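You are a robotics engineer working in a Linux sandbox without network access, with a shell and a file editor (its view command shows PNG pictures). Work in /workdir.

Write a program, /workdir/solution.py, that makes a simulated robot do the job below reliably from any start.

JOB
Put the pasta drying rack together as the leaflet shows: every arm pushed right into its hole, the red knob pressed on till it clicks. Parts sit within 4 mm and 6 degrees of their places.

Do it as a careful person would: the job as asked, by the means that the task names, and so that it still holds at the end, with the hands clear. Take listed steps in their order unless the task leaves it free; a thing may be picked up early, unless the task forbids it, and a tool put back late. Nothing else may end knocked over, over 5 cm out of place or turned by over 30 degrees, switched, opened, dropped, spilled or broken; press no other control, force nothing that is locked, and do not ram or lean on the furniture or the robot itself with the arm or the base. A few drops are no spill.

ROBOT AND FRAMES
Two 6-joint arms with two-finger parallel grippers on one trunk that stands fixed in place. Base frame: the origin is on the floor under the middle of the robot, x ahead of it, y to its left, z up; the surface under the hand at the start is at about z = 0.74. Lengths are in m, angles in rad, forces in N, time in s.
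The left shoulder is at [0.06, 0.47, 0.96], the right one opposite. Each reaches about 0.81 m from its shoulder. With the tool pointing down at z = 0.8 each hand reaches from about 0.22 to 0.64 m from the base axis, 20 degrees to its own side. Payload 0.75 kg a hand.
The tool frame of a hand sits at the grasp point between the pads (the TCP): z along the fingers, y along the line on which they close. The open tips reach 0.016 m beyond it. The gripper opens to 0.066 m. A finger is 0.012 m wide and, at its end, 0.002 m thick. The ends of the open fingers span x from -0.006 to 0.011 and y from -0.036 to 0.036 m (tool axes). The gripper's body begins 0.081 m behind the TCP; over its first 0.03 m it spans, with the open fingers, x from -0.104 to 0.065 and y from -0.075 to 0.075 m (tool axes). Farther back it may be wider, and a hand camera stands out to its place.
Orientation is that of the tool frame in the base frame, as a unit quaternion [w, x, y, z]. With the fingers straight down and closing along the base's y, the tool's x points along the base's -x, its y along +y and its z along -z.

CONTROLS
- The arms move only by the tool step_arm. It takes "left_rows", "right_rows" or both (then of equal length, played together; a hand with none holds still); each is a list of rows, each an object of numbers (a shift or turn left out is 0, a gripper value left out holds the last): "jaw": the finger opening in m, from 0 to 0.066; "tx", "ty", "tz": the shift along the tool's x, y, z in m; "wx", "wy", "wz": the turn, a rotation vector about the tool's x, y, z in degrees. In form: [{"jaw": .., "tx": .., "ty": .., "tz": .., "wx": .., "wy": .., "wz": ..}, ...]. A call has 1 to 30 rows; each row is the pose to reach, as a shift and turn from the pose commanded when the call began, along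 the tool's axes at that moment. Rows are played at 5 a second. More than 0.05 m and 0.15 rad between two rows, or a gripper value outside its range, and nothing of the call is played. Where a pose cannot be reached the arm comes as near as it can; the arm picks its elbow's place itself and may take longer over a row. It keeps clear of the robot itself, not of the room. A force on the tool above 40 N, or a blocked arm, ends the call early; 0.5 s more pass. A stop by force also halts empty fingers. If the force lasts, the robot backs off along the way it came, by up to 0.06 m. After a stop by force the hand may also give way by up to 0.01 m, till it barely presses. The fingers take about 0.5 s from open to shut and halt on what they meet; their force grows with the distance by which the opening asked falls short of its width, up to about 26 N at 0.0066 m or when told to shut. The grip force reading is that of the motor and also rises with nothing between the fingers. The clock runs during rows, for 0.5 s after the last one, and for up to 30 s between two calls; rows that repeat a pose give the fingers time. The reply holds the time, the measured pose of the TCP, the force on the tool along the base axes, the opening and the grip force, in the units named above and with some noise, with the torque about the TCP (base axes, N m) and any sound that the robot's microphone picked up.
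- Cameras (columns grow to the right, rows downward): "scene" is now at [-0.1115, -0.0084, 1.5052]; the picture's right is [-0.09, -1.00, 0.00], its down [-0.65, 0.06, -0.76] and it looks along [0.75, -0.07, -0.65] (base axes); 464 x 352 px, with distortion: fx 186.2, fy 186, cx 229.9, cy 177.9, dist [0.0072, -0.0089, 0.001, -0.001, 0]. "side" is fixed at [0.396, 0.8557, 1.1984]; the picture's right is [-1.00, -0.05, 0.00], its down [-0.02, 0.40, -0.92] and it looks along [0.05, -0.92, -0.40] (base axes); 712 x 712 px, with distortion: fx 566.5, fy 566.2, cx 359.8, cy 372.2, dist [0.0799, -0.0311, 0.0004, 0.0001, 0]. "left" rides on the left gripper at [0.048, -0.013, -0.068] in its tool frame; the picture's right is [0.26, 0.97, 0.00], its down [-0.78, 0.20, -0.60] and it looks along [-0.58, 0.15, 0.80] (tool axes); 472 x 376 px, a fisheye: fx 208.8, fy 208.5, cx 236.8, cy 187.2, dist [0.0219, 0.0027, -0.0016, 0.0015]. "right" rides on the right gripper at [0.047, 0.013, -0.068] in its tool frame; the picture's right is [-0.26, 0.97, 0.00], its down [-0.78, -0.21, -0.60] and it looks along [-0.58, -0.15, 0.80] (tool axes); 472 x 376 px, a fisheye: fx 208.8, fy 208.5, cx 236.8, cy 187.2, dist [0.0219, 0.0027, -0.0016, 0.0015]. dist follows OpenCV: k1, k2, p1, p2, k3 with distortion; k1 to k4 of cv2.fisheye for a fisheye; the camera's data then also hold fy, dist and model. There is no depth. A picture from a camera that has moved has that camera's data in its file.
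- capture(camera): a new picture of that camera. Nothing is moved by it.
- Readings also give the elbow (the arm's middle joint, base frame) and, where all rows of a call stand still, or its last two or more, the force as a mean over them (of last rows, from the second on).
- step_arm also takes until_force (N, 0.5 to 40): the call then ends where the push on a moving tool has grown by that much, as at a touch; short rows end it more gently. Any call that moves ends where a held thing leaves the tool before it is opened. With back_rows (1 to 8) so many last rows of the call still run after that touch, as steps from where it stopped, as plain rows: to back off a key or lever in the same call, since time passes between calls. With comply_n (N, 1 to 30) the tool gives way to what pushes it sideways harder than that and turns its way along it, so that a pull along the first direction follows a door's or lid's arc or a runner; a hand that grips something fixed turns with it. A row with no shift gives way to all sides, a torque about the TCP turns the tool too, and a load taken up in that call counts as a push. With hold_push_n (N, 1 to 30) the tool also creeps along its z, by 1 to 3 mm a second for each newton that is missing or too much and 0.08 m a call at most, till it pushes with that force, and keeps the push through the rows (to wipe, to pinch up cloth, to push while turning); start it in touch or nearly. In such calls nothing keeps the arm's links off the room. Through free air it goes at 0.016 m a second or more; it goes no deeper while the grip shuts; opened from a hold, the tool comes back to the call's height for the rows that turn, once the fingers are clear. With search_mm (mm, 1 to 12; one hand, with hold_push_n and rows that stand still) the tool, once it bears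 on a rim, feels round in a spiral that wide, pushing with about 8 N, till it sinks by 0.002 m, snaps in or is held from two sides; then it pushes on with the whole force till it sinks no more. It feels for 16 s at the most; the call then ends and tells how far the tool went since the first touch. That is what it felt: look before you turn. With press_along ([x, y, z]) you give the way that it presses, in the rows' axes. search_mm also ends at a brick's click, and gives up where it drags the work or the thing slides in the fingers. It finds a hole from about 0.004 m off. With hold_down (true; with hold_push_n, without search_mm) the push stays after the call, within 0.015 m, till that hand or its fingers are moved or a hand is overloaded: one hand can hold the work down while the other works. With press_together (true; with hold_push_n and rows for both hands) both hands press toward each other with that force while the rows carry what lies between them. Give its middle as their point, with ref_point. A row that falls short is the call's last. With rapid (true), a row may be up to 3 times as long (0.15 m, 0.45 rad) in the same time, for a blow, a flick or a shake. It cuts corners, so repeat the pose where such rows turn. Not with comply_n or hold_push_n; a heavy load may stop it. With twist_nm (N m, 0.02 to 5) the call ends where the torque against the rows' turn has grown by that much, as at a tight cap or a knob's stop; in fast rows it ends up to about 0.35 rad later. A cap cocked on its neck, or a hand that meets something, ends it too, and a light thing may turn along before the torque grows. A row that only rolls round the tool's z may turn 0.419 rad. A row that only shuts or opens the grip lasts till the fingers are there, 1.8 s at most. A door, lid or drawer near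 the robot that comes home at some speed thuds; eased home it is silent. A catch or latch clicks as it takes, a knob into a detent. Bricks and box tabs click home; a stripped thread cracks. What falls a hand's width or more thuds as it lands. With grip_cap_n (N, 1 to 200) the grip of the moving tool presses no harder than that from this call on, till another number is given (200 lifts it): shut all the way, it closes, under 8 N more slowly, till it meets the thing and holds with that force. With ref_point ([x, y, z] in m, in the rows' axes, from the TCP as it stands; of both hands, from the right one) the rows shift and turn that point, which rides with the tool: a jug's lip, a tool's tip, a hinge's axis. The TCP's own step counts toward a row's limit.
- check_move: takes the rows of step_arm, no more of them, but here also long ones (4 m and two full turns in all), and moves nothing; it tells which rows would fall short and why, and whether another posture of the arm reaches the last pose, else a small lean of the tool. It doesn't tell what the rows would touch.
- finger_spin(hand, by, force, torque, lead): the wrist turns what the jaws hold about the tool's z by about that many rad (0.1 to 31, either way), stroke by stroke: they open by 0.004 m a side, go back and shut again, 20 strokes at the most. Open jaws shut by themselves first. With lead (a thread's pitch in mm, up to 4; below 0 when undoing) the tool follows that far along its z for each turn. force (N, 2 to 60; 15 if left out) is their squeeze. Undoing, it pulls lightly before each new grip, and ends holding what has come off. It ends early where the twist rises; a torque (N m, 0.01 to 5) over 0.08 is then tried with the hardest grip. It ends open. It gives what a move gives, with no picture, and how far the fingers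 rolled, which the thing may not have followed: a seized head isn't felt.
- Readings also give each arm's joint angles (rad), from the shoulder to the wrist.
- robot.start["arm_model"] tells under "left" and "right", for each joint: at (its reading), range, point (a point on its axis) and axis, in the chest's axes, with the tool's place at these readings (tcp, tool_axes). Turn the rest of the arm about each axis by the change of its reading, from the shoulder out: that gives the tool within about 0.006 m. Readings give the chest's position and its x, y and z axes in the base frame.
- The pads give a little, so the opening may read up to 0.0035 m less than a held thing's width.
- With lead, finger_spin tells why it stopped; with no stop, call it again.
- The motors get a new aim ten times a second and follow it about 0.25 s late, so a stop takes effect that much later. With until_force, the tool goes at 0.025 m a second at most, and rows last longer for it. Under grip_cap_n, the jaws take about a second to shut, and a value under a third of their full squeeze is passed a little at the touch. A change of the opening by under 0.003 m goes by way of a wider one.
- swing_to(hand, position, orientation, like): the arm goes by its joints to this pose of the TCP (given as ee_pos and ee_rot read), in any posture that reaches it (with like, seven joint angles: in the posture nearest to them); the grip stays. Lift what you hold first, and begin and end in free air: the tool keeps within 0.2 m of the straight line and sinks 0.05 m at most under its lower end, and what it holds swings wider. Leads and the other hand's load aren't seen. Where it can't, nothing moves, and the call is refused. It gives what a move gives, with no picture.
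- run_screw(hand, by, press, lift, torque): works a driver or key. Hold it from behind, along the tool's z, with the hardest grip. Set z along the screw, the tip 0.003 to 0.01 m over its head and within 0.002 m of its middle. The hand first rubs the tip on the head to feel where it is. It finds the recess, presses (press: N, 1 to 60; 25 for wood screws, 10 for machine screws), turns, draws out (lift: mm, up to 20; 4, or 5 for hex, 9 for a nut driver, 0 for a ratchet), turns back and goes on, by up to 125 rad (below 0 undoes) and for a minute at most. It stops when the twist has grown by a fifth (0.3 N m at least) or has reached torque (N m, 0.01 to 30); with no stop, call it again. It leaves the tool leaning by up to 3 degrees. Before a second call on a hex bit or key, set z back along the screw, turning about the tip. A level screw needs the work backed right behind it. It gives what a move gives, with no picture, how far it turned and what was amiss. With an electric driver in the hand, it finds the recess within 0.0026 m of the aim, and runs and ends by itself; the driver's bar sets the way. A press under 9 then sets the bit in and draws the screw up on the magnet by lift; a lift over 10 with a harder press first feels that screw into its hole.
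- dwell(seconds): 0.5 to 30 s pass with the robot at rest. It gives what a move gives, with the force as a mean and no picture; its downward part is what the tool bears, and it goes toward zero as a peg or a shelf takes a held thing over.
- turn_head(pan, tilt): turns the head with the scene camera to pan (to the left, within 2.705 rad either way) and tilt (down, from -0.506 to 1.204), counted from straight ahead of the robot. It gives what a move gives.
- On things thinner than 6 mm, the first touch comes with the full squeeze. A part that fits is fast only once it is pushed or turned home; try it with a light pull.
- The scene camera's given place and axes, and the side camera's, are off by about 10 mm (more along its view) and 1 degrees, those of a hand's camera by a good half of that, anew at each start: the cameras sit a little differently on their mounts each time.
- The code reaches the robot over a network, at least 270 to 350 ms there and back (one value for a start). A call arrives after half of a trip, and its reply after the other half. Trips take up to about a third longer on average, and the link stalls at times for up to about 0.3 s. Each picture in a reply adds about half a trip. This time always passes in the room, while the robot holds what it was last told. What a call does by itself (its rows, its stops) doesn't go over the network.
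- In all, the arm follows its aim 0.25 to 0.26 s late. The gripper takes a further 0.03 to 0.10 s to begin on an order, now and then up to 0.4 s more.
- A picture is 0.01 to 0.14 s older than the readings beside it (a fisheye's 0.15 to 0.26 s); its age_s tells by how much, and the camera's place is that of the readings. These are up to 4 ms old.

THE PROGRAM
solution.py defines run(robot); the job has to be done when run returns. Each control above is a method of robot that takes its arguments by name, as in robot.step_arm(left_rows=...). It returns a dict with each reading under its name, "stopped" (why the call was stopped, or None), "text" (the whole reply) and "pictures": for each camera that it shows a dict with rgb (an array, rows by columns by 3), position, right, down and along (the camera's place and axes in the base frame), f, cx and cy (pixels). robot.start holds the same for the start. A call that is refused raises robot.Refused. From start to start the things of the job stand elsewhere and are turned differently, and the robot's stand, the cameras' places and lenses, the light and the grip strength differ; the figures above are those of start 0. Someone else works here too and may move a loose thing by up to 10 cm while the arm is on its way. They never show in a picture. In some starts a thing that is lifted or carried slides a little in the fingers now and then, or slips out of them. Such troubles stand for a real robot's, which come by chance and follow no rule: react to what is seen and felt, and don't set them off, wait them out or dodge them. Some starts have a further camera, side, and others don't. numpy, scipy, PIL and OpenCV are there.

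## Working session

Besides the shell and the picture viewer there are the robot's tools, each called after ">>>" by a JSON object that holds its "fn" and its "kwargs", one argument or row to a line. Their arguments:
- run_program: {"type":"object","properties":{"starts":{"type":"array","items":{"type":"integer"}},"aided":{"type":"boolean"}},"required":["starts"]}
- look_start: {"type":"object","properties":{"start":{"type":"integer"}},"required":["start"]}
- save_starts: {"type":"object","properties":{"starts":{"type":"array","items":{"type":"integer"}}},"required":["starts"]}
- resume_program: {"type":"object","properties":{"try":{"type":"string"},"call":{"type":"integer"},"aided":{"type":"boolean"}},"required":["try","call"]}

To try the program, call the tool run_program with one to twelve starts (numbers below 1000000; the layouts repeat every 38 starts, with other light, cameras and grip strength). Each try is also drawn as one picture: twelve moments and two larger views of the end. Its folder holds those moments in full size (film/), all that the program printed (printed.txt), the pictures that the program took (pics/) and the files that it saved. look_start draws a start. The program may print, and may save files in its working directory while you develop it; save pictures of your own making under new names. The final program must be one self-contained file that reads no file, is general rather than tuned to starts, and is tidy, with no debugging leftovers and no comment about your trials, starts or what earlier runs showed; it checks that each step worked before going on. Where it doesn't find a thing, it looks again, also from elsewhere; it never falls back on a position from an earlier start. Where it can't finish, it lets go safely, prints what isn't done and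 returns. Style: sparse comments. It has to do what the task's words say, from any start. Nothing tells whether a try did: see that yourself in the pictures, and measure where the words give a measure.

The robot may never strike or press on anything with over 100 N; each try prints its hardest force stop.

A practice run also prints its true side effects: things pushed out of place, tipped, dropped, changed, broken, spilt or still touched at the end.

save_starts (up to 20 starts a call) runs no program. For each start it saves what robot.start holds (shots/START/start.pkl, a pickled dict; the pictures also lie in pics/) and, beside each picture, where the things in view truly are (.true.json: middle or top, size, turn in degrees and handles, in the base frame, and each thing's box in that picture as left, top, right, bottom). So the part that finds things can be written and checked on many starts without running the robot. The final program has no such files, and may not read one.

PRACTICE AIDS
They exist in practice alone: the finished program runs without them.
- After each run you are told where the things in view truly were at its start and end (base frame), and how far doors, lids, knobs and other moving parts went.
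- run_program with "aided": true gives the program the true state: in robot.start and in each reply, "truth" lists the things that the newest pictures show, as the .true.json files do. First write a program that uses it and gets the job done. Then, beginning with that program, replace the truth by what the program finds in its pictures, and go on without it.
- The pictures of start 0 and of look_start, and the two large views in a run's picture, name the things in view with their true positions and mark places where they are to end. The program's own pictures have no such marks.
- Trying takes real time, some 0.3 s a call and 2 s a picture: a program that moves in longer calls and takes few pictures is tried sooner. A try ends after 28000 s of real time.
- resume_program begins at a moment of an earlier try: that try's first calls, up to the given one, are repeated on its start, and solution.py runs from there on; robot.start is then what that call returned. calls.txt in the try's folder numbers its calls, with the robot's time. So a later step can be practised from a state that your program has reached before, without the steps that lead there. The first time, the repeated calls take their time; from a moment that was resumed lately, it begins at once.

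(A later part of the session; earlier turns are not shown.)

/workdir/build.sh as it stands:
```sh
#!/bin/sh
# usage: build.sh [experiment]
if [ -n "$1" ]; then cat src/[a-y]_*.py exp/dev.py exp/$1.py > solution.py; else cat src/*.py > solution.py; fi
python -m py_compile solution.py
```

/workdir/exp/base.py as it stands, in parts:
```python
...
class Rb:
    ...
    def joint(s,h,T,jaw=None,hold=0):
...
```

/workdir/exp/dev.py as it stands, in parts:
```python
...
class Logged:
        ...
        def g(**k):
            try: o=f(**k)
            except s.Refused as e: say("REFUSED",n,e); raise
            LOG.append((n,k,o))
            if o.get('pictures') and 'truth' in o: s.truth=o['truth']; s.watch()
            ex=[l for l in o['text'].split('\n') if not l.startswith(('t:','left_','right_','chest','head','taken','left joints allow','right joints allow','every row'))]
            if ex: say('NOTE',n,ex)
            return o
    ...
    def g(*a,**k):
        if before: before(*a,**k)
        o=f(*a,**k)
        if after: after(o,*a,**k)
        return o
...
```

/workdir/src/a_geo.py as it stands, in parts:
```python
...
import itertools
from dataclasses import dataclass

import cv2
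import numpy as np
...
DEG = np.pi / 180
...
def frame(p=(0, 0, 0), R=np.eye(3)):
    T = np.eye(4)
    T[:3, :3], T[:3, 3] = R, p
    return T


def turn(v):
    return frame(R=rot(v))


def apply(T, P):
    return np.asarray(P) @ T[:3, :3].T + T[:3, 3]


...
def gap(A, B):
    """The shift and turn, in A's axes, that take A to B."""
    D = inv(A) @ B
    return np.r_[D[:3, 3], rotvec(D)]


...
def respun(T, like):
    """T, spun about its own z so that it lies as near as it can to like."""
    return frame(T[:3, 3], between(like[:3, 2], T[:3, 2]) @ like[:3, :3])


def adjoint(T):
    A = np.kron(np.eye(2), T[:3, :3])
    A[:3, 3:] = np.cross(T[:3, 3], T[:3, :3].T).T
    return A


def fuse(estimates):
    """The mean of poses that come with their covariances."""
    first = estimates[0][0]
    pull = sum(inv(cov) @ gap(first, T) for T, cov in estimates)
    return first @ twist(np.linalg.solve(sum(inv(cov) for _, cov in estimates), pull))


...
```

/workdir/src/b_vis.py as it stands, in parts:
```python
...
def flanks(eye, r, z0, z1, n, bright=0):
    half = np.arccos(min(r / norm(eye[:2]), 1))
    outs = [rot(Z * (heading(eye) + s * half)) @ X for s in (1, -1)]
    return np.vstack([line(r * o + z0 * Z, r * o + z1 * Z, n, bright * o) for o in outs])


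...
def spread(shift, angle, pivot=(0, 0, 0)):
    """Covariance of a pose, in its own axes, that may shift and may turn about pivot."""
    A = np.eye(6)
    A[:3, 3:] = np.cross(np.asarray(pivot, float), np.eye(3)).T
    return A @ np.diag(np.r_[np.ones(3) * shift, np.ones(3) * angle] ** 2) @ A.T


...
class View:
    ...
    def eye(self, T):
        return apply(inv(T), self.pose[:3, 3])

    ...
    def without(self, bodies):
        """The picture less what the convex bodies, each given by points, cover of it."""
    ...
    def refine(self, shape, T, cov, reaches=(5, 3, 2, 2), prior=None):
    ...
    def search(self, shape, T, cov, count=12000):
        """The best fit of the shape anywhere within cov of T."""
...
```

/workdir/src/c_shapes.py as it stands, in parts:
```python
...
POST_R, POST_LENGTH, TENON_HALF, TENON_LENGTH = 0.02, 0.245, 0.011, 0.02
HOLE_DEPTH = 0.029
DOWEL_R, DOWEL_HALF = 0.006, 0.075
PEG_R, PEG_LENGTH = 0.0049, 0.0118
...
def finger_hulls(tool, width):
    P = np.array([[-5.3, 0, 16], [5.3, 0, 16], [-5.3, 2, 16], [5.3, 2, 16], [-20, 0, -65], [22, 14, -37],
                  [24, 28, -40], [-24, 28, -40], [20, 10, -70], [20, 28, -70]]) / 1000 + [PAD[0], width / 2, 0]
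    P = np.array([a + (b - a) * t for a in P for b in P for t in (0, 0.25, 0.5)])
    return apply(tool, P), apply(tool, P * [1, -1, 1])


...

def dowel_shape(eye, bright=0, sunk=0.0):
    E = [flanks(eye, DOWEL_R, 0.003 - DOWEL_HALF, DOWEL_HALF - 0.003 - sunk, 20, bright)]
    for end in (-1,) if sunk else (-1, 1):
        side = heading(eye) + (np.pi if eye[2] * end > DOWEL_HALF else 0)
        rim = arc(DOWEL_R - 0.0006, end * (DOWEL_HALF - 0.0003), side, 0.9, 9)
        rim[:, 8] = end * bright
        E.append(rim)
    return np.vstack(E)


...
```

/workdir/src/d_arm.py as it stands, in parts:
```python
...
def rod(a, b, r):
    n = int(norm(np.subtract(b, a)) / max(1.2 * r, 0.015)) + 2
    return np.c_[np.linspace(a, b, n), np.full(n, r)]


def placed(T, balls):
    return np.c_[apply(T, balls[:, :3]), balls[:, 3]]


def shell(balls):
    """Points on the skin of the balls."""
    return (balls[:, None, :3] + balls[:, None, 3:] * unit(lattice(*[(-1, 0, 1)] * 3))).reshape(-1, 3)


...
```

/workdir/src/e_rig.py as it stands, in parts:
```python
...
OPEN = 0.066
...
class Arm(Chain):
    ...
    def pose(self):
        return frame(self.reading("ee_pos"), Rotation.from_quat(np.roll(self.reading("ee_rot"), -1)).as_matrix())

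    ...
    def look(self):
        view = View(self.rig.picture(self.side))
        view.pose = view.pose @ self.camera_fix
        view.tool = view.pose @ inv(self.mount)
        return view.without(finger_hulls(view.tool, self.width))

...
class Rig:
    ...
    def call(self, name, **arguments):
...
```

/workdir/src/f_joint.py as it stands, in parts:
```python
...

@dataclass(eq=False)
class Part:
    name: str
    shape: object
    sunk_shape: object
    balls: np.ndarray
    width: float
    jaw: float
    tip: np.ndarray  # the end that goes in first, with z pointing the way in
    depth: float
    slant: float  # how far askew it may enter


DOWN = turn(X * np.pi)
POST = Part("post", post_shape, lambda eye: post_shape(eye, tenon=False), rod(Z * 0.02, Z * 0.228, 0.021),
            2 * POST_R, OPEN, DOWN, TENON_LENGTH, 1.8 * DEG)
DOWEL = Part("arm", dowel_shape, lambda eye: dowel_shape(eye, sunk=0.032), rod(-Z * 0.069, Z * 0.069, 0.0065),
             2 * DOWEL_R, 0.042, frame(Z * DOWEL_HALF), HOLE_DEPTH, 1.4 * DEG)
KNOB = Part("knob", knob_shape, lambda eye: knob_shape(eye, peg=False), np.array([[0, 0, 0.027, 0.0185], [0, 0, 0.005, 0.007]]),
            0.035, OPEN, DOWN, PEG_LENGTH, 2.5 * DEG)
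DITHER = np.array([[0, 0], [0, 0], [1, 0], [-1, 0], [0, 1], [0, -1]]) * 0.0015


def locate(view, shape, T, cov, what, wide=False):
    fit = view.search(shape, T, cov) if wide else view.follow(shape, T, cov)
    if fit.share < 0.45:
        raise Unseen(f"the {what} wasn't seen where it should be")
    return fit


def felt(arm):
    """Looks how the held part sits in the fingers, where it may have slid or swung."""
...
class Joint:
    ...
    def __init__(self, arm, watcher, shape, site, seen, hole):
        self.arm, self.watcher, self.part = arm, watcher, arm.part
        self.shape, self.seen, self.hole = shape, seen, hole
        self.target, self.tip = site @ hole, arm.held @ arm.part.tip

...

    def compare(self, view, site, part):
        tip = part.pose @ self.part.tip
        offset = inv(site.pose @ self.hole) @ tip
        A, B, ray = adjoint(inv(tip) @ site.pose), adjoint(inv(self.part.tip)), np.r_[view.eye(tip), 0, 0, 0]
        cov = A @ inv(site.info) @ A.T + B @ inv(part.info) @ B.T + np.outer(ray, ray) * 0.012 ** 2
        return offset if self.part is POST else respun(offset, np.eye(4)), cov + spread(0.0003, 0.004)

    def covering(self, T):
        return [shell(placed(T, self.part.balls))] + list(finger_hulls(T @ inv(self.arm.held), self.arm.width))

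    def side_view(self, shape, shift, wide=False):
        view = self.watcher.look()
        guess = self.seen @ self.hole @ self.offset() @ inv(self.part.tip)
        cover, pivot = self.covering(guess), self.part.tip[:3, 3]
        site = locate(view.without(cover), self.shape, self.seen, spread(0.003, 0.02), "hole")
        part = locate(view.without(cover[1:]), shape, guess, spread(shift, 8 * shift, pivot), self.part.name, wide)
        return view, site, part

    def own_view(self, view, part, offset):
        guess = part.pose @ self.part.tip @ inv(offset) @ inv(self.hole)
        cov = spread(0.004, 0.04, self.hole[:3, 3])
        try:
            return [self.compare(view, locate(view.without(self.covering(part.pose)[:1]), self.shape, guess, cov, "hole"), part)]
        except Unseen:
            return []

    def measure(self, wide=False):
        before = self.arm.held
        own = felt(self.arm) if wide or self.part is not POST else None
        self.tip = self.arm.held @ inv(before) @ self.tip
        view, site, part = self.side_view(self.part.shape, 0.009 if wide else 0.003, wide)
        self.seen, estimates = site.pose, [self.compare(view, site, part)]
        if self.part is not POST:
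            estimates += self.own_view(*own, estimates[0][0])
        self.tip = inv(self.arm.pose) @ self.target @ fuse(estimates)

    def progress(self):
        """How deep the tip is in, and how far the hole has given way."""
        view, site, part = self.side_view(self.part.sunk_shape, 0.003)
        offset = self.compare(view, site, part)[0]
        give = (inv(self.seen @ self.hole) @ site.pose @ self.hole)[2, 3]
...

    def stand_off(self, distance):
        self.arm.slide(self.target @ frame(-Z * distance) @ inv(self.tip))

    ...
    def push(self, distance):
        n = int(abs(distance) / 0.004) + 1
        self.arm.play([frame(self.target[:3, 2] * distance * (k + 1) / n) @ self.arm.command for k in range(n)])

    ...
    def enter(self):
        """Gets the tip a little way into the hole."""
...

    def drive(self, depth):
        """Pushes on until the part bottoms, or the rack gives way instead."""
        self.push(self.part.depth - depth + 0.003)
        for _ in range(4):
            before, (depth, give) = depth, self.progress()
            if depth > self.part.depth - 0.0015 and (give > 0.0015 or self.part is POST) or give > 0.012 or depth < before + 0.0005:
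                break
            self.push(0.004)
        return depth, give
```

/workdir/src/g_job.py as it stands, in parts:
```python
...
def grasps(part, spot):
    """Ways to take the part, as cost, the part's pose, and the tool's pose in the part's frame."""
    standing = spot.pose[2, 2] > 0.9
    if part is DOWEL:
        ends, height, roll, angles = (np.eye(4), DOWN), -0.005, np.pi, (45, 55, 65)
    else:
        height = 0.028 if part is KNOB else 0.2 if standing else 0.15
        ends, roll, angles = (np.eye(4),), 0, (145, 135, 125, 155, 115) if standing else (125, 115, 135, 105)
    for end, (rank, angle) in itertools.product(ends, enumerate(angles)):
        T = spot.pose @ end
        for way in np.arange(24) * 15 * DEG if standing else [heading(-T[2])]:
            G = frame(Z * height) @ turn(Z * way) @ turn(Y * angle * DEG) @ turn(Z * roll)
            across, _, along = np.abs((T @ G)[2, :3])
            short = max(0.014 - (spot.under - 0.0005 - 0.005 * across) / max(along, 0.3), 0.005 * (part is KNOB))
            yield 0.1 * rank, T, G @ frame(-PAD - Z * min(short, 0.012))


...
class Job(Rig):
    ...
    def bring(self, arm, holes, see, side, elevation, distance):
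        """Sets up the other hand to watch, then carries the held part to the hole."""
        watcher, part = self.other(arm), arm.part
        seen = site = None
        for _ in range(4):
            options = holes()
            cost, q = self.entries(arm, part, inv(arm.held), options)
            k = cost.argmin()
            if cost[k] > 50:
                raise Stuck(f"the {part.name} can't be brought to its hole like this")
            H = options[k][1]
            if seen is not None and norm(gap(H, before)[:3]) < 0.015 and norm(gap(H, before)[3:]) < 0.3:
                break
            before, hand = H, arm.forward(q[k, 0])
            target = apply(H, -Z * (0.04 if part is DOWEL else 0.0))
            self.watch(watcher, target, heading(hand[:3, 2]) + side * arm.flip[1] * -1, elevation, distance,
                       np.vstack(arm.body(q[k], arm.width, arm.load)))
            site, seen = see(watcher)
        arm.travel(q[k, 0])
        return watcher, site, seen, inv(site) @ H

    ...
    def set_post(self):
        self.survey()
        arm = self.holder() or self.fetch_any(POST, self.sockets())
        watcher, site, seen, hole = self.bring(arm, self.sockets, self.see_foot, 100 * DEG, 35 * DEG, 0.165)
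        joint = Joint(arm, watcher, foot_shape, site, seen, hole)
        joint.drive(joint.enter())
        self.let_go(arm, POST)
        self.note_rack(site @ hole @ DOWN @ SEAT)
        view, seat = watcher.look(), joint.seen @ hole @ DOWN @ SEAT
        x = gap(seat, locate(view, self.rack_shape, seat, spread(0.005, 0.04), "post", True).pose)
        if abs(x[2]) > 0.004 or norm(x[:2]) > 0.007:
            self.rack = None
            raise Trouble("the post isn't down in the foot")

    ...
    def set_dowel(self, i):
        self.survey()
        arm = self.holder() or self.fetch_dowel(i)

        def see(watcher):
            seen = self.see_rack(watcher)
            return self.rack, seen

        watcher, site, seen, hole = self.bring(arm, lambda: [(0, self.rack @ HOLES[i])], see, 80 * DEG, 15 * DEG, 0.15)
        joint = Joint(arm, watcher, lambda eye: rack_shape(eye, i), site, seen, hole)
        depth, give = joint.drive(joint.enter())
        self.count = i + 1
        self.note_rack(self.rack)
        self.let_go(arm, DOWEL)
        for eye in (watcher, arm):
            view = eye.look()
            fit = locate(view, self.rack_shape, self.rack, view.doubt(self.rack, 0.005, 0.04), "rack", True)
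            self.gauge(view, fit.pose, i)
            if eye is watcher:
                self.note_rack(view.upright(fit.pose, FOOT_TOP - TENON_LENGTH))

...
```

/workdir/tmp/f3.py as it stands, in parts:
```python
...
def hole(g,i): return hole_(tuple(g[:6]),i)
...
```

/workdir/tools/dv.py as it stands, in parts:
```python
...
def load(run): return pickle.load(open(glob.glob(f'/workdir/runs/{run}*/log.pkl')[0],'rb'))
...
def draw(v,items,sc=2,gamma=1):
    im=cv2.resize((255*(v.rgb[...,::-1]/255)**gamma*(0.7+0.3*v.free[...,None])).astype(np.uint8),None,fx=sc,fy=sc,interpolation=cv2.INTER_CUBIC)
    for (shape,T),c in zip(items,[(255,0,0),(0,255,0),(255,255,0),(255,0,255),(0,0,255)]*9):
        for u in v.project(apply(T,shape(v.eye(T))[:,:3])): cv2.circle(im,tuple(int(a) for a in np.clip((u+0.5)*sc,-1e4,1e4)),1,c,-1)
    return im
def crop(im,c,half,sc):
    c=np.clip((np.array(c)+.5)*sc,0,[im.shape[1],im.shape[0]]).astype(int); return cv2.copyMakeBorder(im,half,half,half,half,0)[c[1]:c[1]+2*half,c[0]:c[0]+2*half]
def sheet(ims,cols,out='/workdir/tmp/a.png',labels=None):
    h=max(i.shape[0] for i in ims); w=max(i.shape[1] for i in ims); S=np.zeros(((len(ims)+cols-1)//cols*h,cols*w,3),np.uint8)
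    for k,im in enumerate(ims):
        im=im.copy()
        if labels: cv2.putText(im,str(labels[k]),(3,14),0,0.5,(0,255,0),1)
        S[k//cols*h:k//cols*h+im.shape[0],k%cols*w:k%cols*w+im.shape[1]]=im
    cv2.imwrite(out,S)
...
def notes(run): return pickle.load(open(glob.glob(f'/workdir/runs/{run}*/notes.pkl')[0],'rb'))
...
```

```bash
cd /workdir && cat > tools/nv.py <<'EOF'
# usage: nv.py RUN call[,call...] [half] [scale] : overlays of notes (fit: green/cyan, prior guess: red)
exec(open('/workdir/tools/dv.py').read())
run=sys.argv[1]; L=load(run); N=notes(run); ims=[]; lab=[]
half=int(sys.argv[3]) if len(sys.argv)>3 else 0; sc=float(sys.argv[4]) if len(sys.argv)>4 else 2
for c in map(int,sys.argv[2].split(',')):
    pic=list(L[c][2]['pictures'].values())[0]
    im=cv2.resize(pic['rgb'][...,::-1].copy(),None,fx=sc,fy=sc,interpolation=cv2.INTER_CUBIC); ns=[n for n in N if n['call']==c]; cen=[]
    for n,col in zip(ns,[(255,0,0),(0,200,0),(0,0,255),(255,0,255),(255,255,0)]*9):
        for u in n['uv']: cv2.circle(im,tuple(int(a) for a in np.clip((u+0.5)*sc,-1e4,1e4)),1,col,-1)
        cen.append(np.median(n['uv'],0))
    if half: im=crop(im,np.mean(cen,0) if cen else (236,188),half,sc)
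    ims.append(im); lab.append('%d %s '%(c,list(L[c][2]['pictures'])[0])+' '.join('%s %.2f'%(n['tag'],n['share']) for n in ns))
sheet(ims,int(sys.argv[5]) if len(sys.argv)>5 else 2,labels=lab)
EOF
python tools/nv.py 035 97,98,100,101 0 1.6
```

```text
(no output)
```

View /workdir/tmp/a.png

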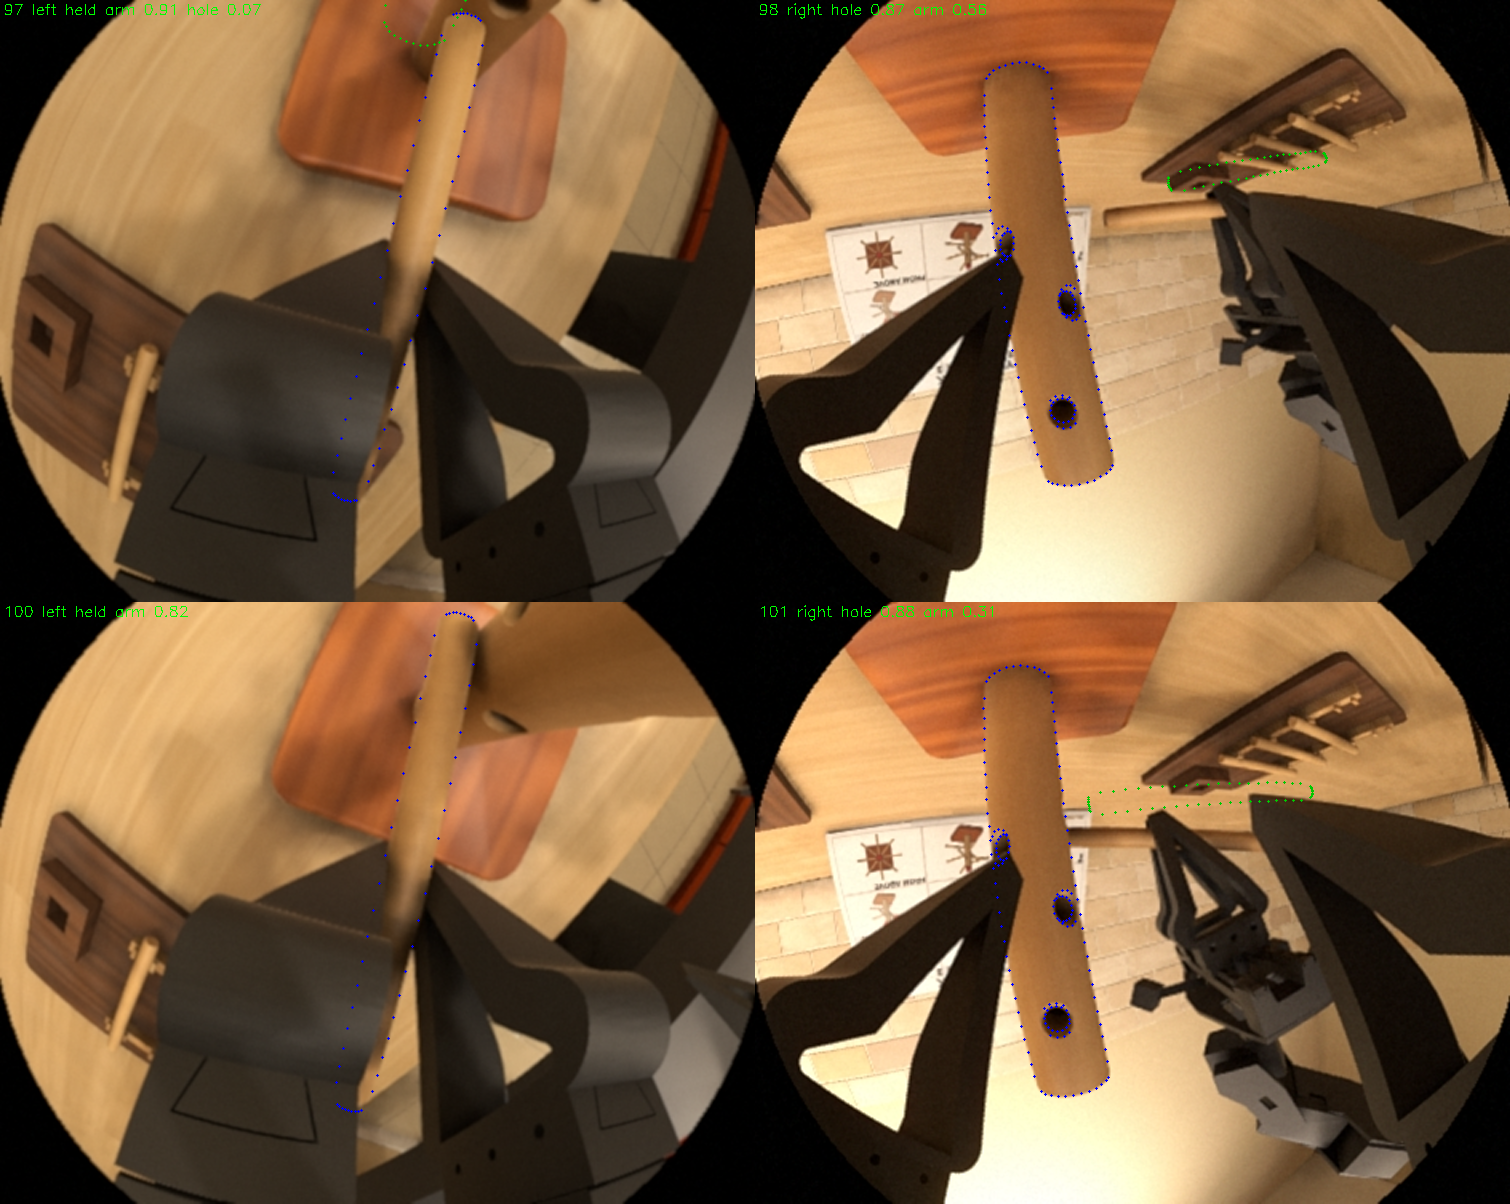

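```bash
cd /workdir && cat > tmp/t1.py <<'EOF'
exec(open('/workdir/tools/dv.py').read())
L=load('035'); N=notes('035'); ims=[]; lab=[]
def tip_shape(eye):
    E=dowel_shape(eye); F=flanks(eye,DOWEL_R,DOWEL_HALF-0.042,DOWEL_HALF-0.003,14)
    return np.vstack([F,E[-9:]])
for a,b in((94,98),(114,118),(134,138),(151,155),(171,175),(191,195)):
    n=[x for x in N if x['call']==b and x['tag']=='arm'][0]
    v=View(L[b][2]['pictures']['right'],n['cam']); v0=View(L[a][2]['pictures']['right'])
    v.free=np.float32(np.unpackbits([x for x in N if x['call']==a][0]['free'])[:v.free.size].reshape(v.free.shape))
    d=copy.copy(v); d.rgb=(v.rgb-v0.rgb+128); d.maps={}
    t=time.time(); f=d.search(tip_shape,n['prior'],n['cov']); g=v.refine(tip_shape,f.pose,n['cov']); h=v.search(tip_shape,n['prior'],n['cov'])
    print(a,b,'%.2f %.2f plain %.2f'%(f.share,g.share,h.share),gap(n['prior']@DOWEL.tip,g.pose@DOWEL.tip)*1000,time.time()-t)
    d.rgb=d.rgb.clip(0,255); ims.append(crop(draw(d,[(tip_shape,n['prior']),(tip_shape,g.pose),(tip_shape,h.pose)],2),(250,130),200,2))
sheet(ims,3)
EOF
python tmp/t1.py
```

```text
94 98 0.83 0.84 plain 0.84 [ 0.231   8.7924 11.9538 19.273   5.8104 -0.0609] 1.5866978168487549
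114 118 0.77 0.79 plain 0.81 [-0.5137  4.6357 12.9853 27.7709 -9.9044 -0.0682] 1.292494535446167
134 138 0.90 0.80 plain 0.80 [ 1.1563 11.1273 11.5158 25.8559 -9.1033 -0.0116] 0.9652595520019531
151 155 0.83 0.82 plain 0.78 [ 4.2001 18.9085  9.7058 37.9224  4.3288 -0.0565] 1.6771430969238281
171 175 0.88 0.87 plain 0.87 [ 0.6385  8.2347 11.9389 24.6256  1.0863 -0.1111] 1.1100435256958008
191 195 0.78 0.86 plain 0.86 [-0.3925  6.5064 11.9987 18.1532  0.7424 -0.002 ] 1.025984287261963
```

View /workdir/tmp/a.png

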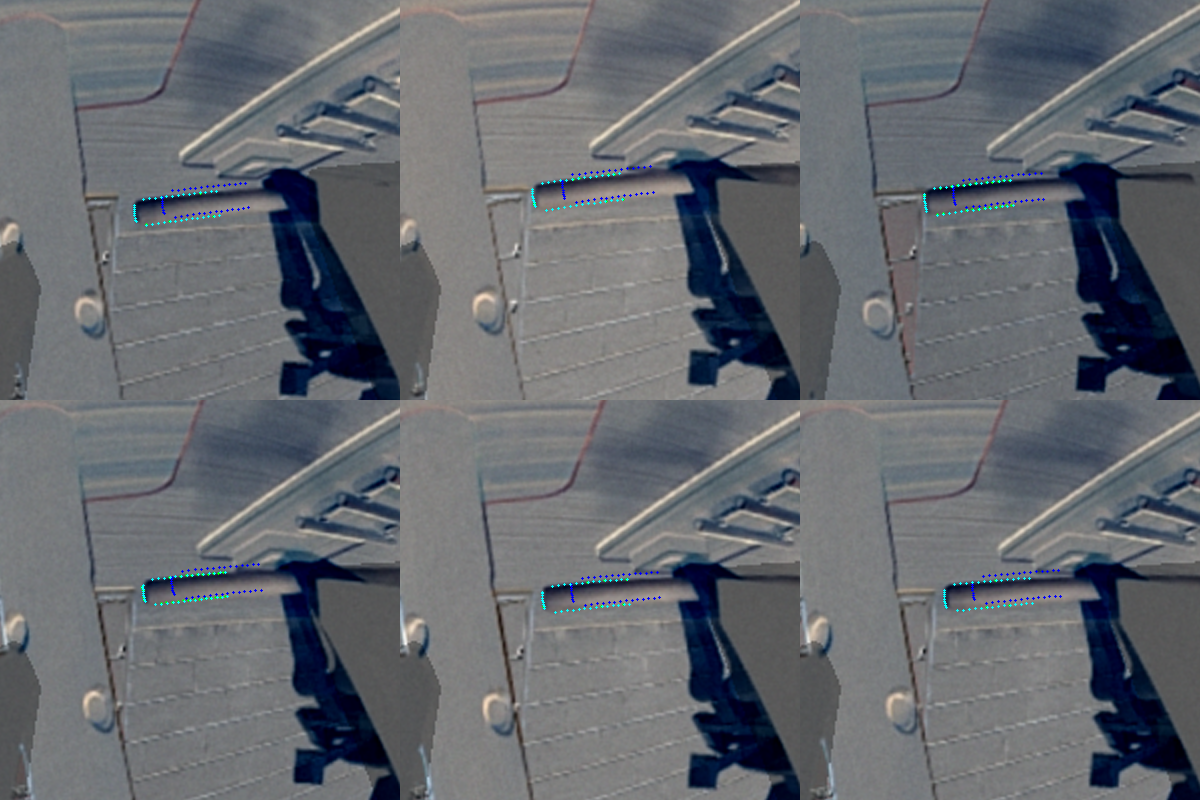

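```bash
cd /workdir && python - <<'EOF'
import re
def sub(f,a,b,n=1):
    s=open(f).read(); assert s.count(a)>=1,(f,a); open(f,'w').write(s.replace(a,b) if n==0 else s.replace(a,b,n))
sub('src/c_shapes.py','''def dowel_shape(eye, bright=0, sunk=0.0):
    E = [flanks(eye, DOWEL_R, 0.003 - DOWEL_HALF, DOWEL_HALF - 0.003 - sunk, 20, bright)]
    for end in (-1,) if sunk else (-1, 1):
''','''def dowel_shape(eye, bright=0, span=(-DOWEL_HALF, DOWEL_HALF)):
    E = [flanks(eye, DOWEL_R, span[0] + 0.003, span[1] - 0.003, 18, bright)]
    for end in np.sign([z for z in span if abs(z) == DOWEL_HALF]):
''')
s=open('src/f_joint.py').read()
a=s.index('@dataclass'); b=s.index('DITHER')
s=s[:a]+'''@dataclass(eq=False)
class Part:
    name: str
    shape: object
    lead_shape: object  # what shows of it from the side while it is held
    sunk_shape: object  # and once it is in its hole
    balls: np.ndarray
    width: float
    jaw: float
    tip: np.ndarray  # the end that goes in first, with z pointing the way in
    depth: float
    slant: float  # how far askew it may enter


DOWN = turn(X * np.pi)
POST = Part("post", post_shape, post_shape, partial(post_shape, tenon=False),
            rod(Z * 0.02, Z * 0.228, 0.021), 2 * POST_R, OPEN, DOWN, TENON_LENGTH, 1.8 * DEG)
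DOWEL = Part("arm", dowel_shape, partial(dowel_shape, span=(0.032, DOWEL_HALF)), partial(dowel_shape, span=(-DOWEL_HALF, 0.043)),
             rod(-Z * 0.069, Z * 0.069, 0.0065), 2 * DOWEL_R, 0.042, frame(Z * DOWEL_HALF), HOLE_DEPTH, 1.4 * DEG)
KNOB = Part("knob", knob_shape, knob_shape, partial(knob_shape, peg=False),
            np.array([[0, 0, 0.027, 0.0185], [0, 0, 0.005, 0.007]]), 0.035, OPEN, DOWN, PEG_LENGTH, 2.5 * DEG)
'''+s[b:]
a=s.index('    def compare'); b=s.index('    def stand_off')
s=s[:a]+'''    def compare(self, view, site, part):
        """The tip's pose in the hole's frame as one picture shows it, and its covariance."""
        tip = part.pose @ self.part.tip
        offset = inv(site.pose @ self.hole) @ tip
        A, B, ray = adjoint(inv(tip) @ site.pose), adjoint(inv(self.part.tip)), np.r_[view.eye(tip), 0, 0, 0]
        cov = A @ inv(site.info) @ A.T + B @ inv(part.info) @ B.T + np.outer(ray, ray) * (0.003 * norm(ray) / self.part.width) ** 2
        return offset if self.part is POST else respun(offset, np.eye(4)), cov + spread(0.0003, 0.004)

    def covering(self, T):
        return [shell(placed(T, self.part.balls))] + list(finger_hulls(T @ inv(self.arm.held), self.arm.width))

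    def side_view(self):
        """The watcher's picture, the site in it, and where the readings put the part."""
        view = self.watcher.look()
        guess = self.seen @ self.hole @ self.offset() @ inv(self.part.tip)
        site = locate(view.without(self.covering(guess)), self.shape, self.last, spread(0.003, 0.025), "hole")
        self.last = site.pose
        return view, site, guess

    def own_view(self, view, part, offset, cov):
        guess, A = part.pose @ self.part.tip @ inv(offset) @ inv(self.hole), adjoint(self.hole)
        view = view.without(self.covering(part.pose)[:1])
        try:
            return [self.compare(view, locate(view, self.shape, guess, A @ (cov + spread(0.002, 0.02)) @ A.T, "hole"), part)]
        except Unseen:
            return []

    def measure(self, wide=False):
        before = self.arm.held
        own = felt(self.arm) if wide or self.part is not POST else None
        self.tip = self.arm.held @ inv(before) @ self.tip
        view, site, guess = self.side_view()
        cov = spread(*((0.009, 0.05) if wide else (0.003, 0.025)), self.part.tip[:3, 3])
        view = view if wide else view.without(self.covering(guess)[1:])
        estimates = [self.compare(view, site, locate(view, self.part.lead_shape, guess, cov, self.part.name, wide))]
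        if self.part is not POST:
            estimates += self.own_view(*own, *estimates[0])
        self.seen, self.tip = site.pose, inv(self.arm.pose) @ self.target @ fuse(estimates)

    def progress(self):
        """How deep the tip is in, and how far the hole has given way."""
        view, site, T = self.side_view()
        if self.part is not DOWEL:
            cov = spread(0.003, 0.025, self.part.tip[:3, 3])
            T = locate(view.without(self.covering(T)[1:]), self.part.sunk_shape, T, cov, self.part.name).pose
        tip, moved_hole = (inv(site.pose @ self.hole) @ T @ self.part.tip)[:3, 3], inv(self.seen @ self.hole) @ site.pose @ self.hole
        return (tip[2] if norm(tip[:2]) < 0.007 else 0), moved_hole[2, 3]

'''+s[b:]
s=s.replace("self.shape, self.seen, self.hole = shape, seen, hole","self.shape, self.seen, self.last, self.hole = shape, seen, seen, hole")
a=s.index('    def drive')
s=s[:a]+'''    def drive(self, depth):
        """Pushes on until the part bottoms; a dowel is in when the post, which has some play, leans with it."""
        self.push(self.part.depth - depth + 0.002)
        for _ in range(6):
            before, (depth, give) = depth, self.progress()
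            if self.part is POST and (depth > self.part.depth - 0.002 or depth < before + 0.0005):
                break
            if depth > self.part.depth - 0.001 and give > 0.002 or give > 0.004 + 0.07 * self.hole[2, 3]:
                break
            self.push(0.004)
        return depth


'''
open('src/f_joint.py','w').write(s)
sub('src/a_geo.py','from dataclasses import dataclass\n','from dataclasses import dataclass\nfrom functools import partial\n')
sub('src/g_job.py','(np.eye(4), DOWN), -0.005, np.pi','(np.eye(4), DOWN), 0.015, np.pi')
sub('src/g_job.py','target = apply(H, -Z * (0.04 if part is DOWEL else 0.0))','target = apply(H, -Z * 0.025) + Z * 0.02 if part is DOWEL else H[:3, 3]')
sub('src/g_job.py','see, 80 * DEG, 15 * DEG, 0.15)','see, 80 * DEG, 8 * DEG, 0.15)')
sub('src/g_job.py','depth, give = joint.drive(joint.enter())','joint.drive(joint.enter())')
EOF
cat > tools/sub.py <<'EOF'
def sub(f,a,b,n=1):
    f='/workdir/'+f; s=open(f).read(); assert s.count(a)>=1,(f,a); assert n==0 or s.count(a)==n,(f,a,s.count(a)); open(f,'w').write(s.replace(a,b))
def cut(f,a,b,new):
    f='/workdir/'+f; s=open(f).read(); i=s.index(a); j=len(s) if b is None else s.index(b,i+1); open(f,'w').write(s[:i]+new+s[j:])
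EOF
./build.sh full
```

```text
(no output)
```

>>> {"fn": "run_program", "kwargs": {
  "starts": [30,5],
  "aided": true
}}

```text
start 30: the program ran to its end; ended at 1052 s after 731 calls; force stops 0; side effects: none; picture: runs/036_start30/film.png
truly, at the start (base frame, m): rack foot middle [0.433, 0.023, 0.753], turned -39.0 degrees; rack post middle [0.514, 0.197, 0.862], turned 94.0 degrees; drying arm middle [0.349, 0.33, 0.77], turned -90.0 degrees; drying arm middle [0.375, -0.248, 0.77], turned -97.0 degrees; drying arm middle [0.397, 0.33, 0.77], turned -90.0 degrees; drying arm middle [0.423, -0.253, 0.77], turned -97.0 degrees; drying arm middle [0.445, 0.33, 0.77], turned -90.0 degrees; drying arm middle [0.471, -0.259, 0.77], turned -97.0 degrees; drying arm middle [0.493, 0.33, 0.77], turned -90.0 degrees; drying arm middle [0.518, -0.264, 0.77], turned -97.0 degrees; top knob middle [0.623, -0.289, 0.773], turned 30.0 degrees; drying board middle [0.475, 0.33, 0.756], turned -90.0 degrees; drying board middle [0.498, -0.262, 0.754], turned -97.0 degrees
truly, at the end (base frame, m): rack foot middle [0.442, 0.016, 0.753], turned -167.0 degrees; rack post middle [0.442, 0.016, 0.867], turned 13.0 degrees; drying arm middle [0.507, 0.029, 0.848], turned 11.0 degrees; drying arm middle [0.387, 0.053, 0.865], turned -34.0 degrees; drying arm middle [0.457, -0.049, 0.881], turned -77.0 degrees; drying arm middle [0.478, 0.072, 0.898], turned -123.0 degrees; drying arm middle [0.377, 0.001, 0.914], turned -167.0 degrees; drying arm middle [0.4, -0.051, 0.961], turned -122.0 degrees; drying arm middle [0.429, 0.081, 0.947], turned -79.0 degrees; drying arm middle [0.499, -0.019, 0.931], turned -31.0 degrees; top knob middle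 [0.442, 0.016, 1.0], turned 118.0 degrees; drying board middle [0.473, 0.33, 0.756], turned -90.0 degrees
33 the held post wasn't seen where it should be
45 the held post wasn't seen where it should be
57 the held post wasn't seen where it should be
69 the held post wasn't seen where it should be
81 the held post wasn't seen where it should be

start 5: the program ran to its end; ended at 95 s after 61 calls; force stops 0; side effects: none; picture: runs/036_start5/film.png
truly, at the start (base frame, m): rack foot middle [0.555, -0.079, 0.753], turned -137.0 degrees; rack post middle [0.646, 0.076, 0.862], turned -164.0 degrees; drying arm middle [0.325, 0.224, 0.77], turned -89.0 degrees; drying arm middle [0.335, -0.376, 0.77], turned -84.0 degrees; drying arm middle [0.373, 0.225, 0.77], turned -89.0 degrees; drying arm middle [0.383, -0.371, 0.77], turned -84.0 degrees; drying arm middle [0.421, 0.225, 0.77], turned -89.0 degrees; drying arm middle [0.43, -0.367, 0.77], turned -84.0 degrees; drying arm middle [0.469, 0.225, 0.77], turned -89.0 degrees; drying arm middle [0.478, -0.362, 0.77], turned -84.0 degrees; top knob middle [0.605, -0.394, 0.773], turned 122.0 degrees; drying board middle [0.451, 0.225, 0.756], turned -89.0 degrees; drying board middle [0.458, -0.364, 0.754], turned -84.0 degrees
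truly, at the end (base frame, m): rack foot middle [0.555, -0.079, 0.753], turned -137.0 degrees; rack post middle [0.702, 0.151, 0.76], turned 128.0 degrees; drying arm middle [0.325, 0.224, 0.77], turned -89.0 degrees; drying arm middle [0.335, -0.376, 0.77], turned -84.0 degrees; drying arm middle [0.373, 0.225, 0.77], turned -89.0 degrees; drying arm middle [0.383, -0.371, 0.77], turned -84.0 degrees; drying arm middle [0.421, 0.225, 0.77], turned -89.0 degrees; drying arm middle [0.43, -0.367, 0.77], turned -84.0 degrees; drying arm middle [0.469, 0.225, 0.77], turned -89.0 degrees; drying arm middle [0.478, -0.362, 0.77], turned -84.0 degrees; top knob middle [0.605, -0.394, 0.773], turned 122.0 degrees; drying board middle [0.458, -0.364, 0.754], turned -84.0 degrees
18 the post wasn't seen where it should be
31 the post wasn't seen where it should be
40 the post wasn't found
47 the post wasn't found
54 the post wasn't found
Traceback (most recent call last):
  File "solution.py", line 1439, in attempt
    return step(*arguments)
  File "solution.py", line 1298, in set_post
    arm = self.holder() or self.fetch_any(POST, self.sockets())
                           ~~~~~~~~~~~~~~^^^^^^^^^^^^^^^^^^^^^^
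  File "solution.py", line 1245, in fetch_any
    raise Unseen(f"the {part.name} wasn't found")
<run_path>.Unseen: the post wasn't found
```

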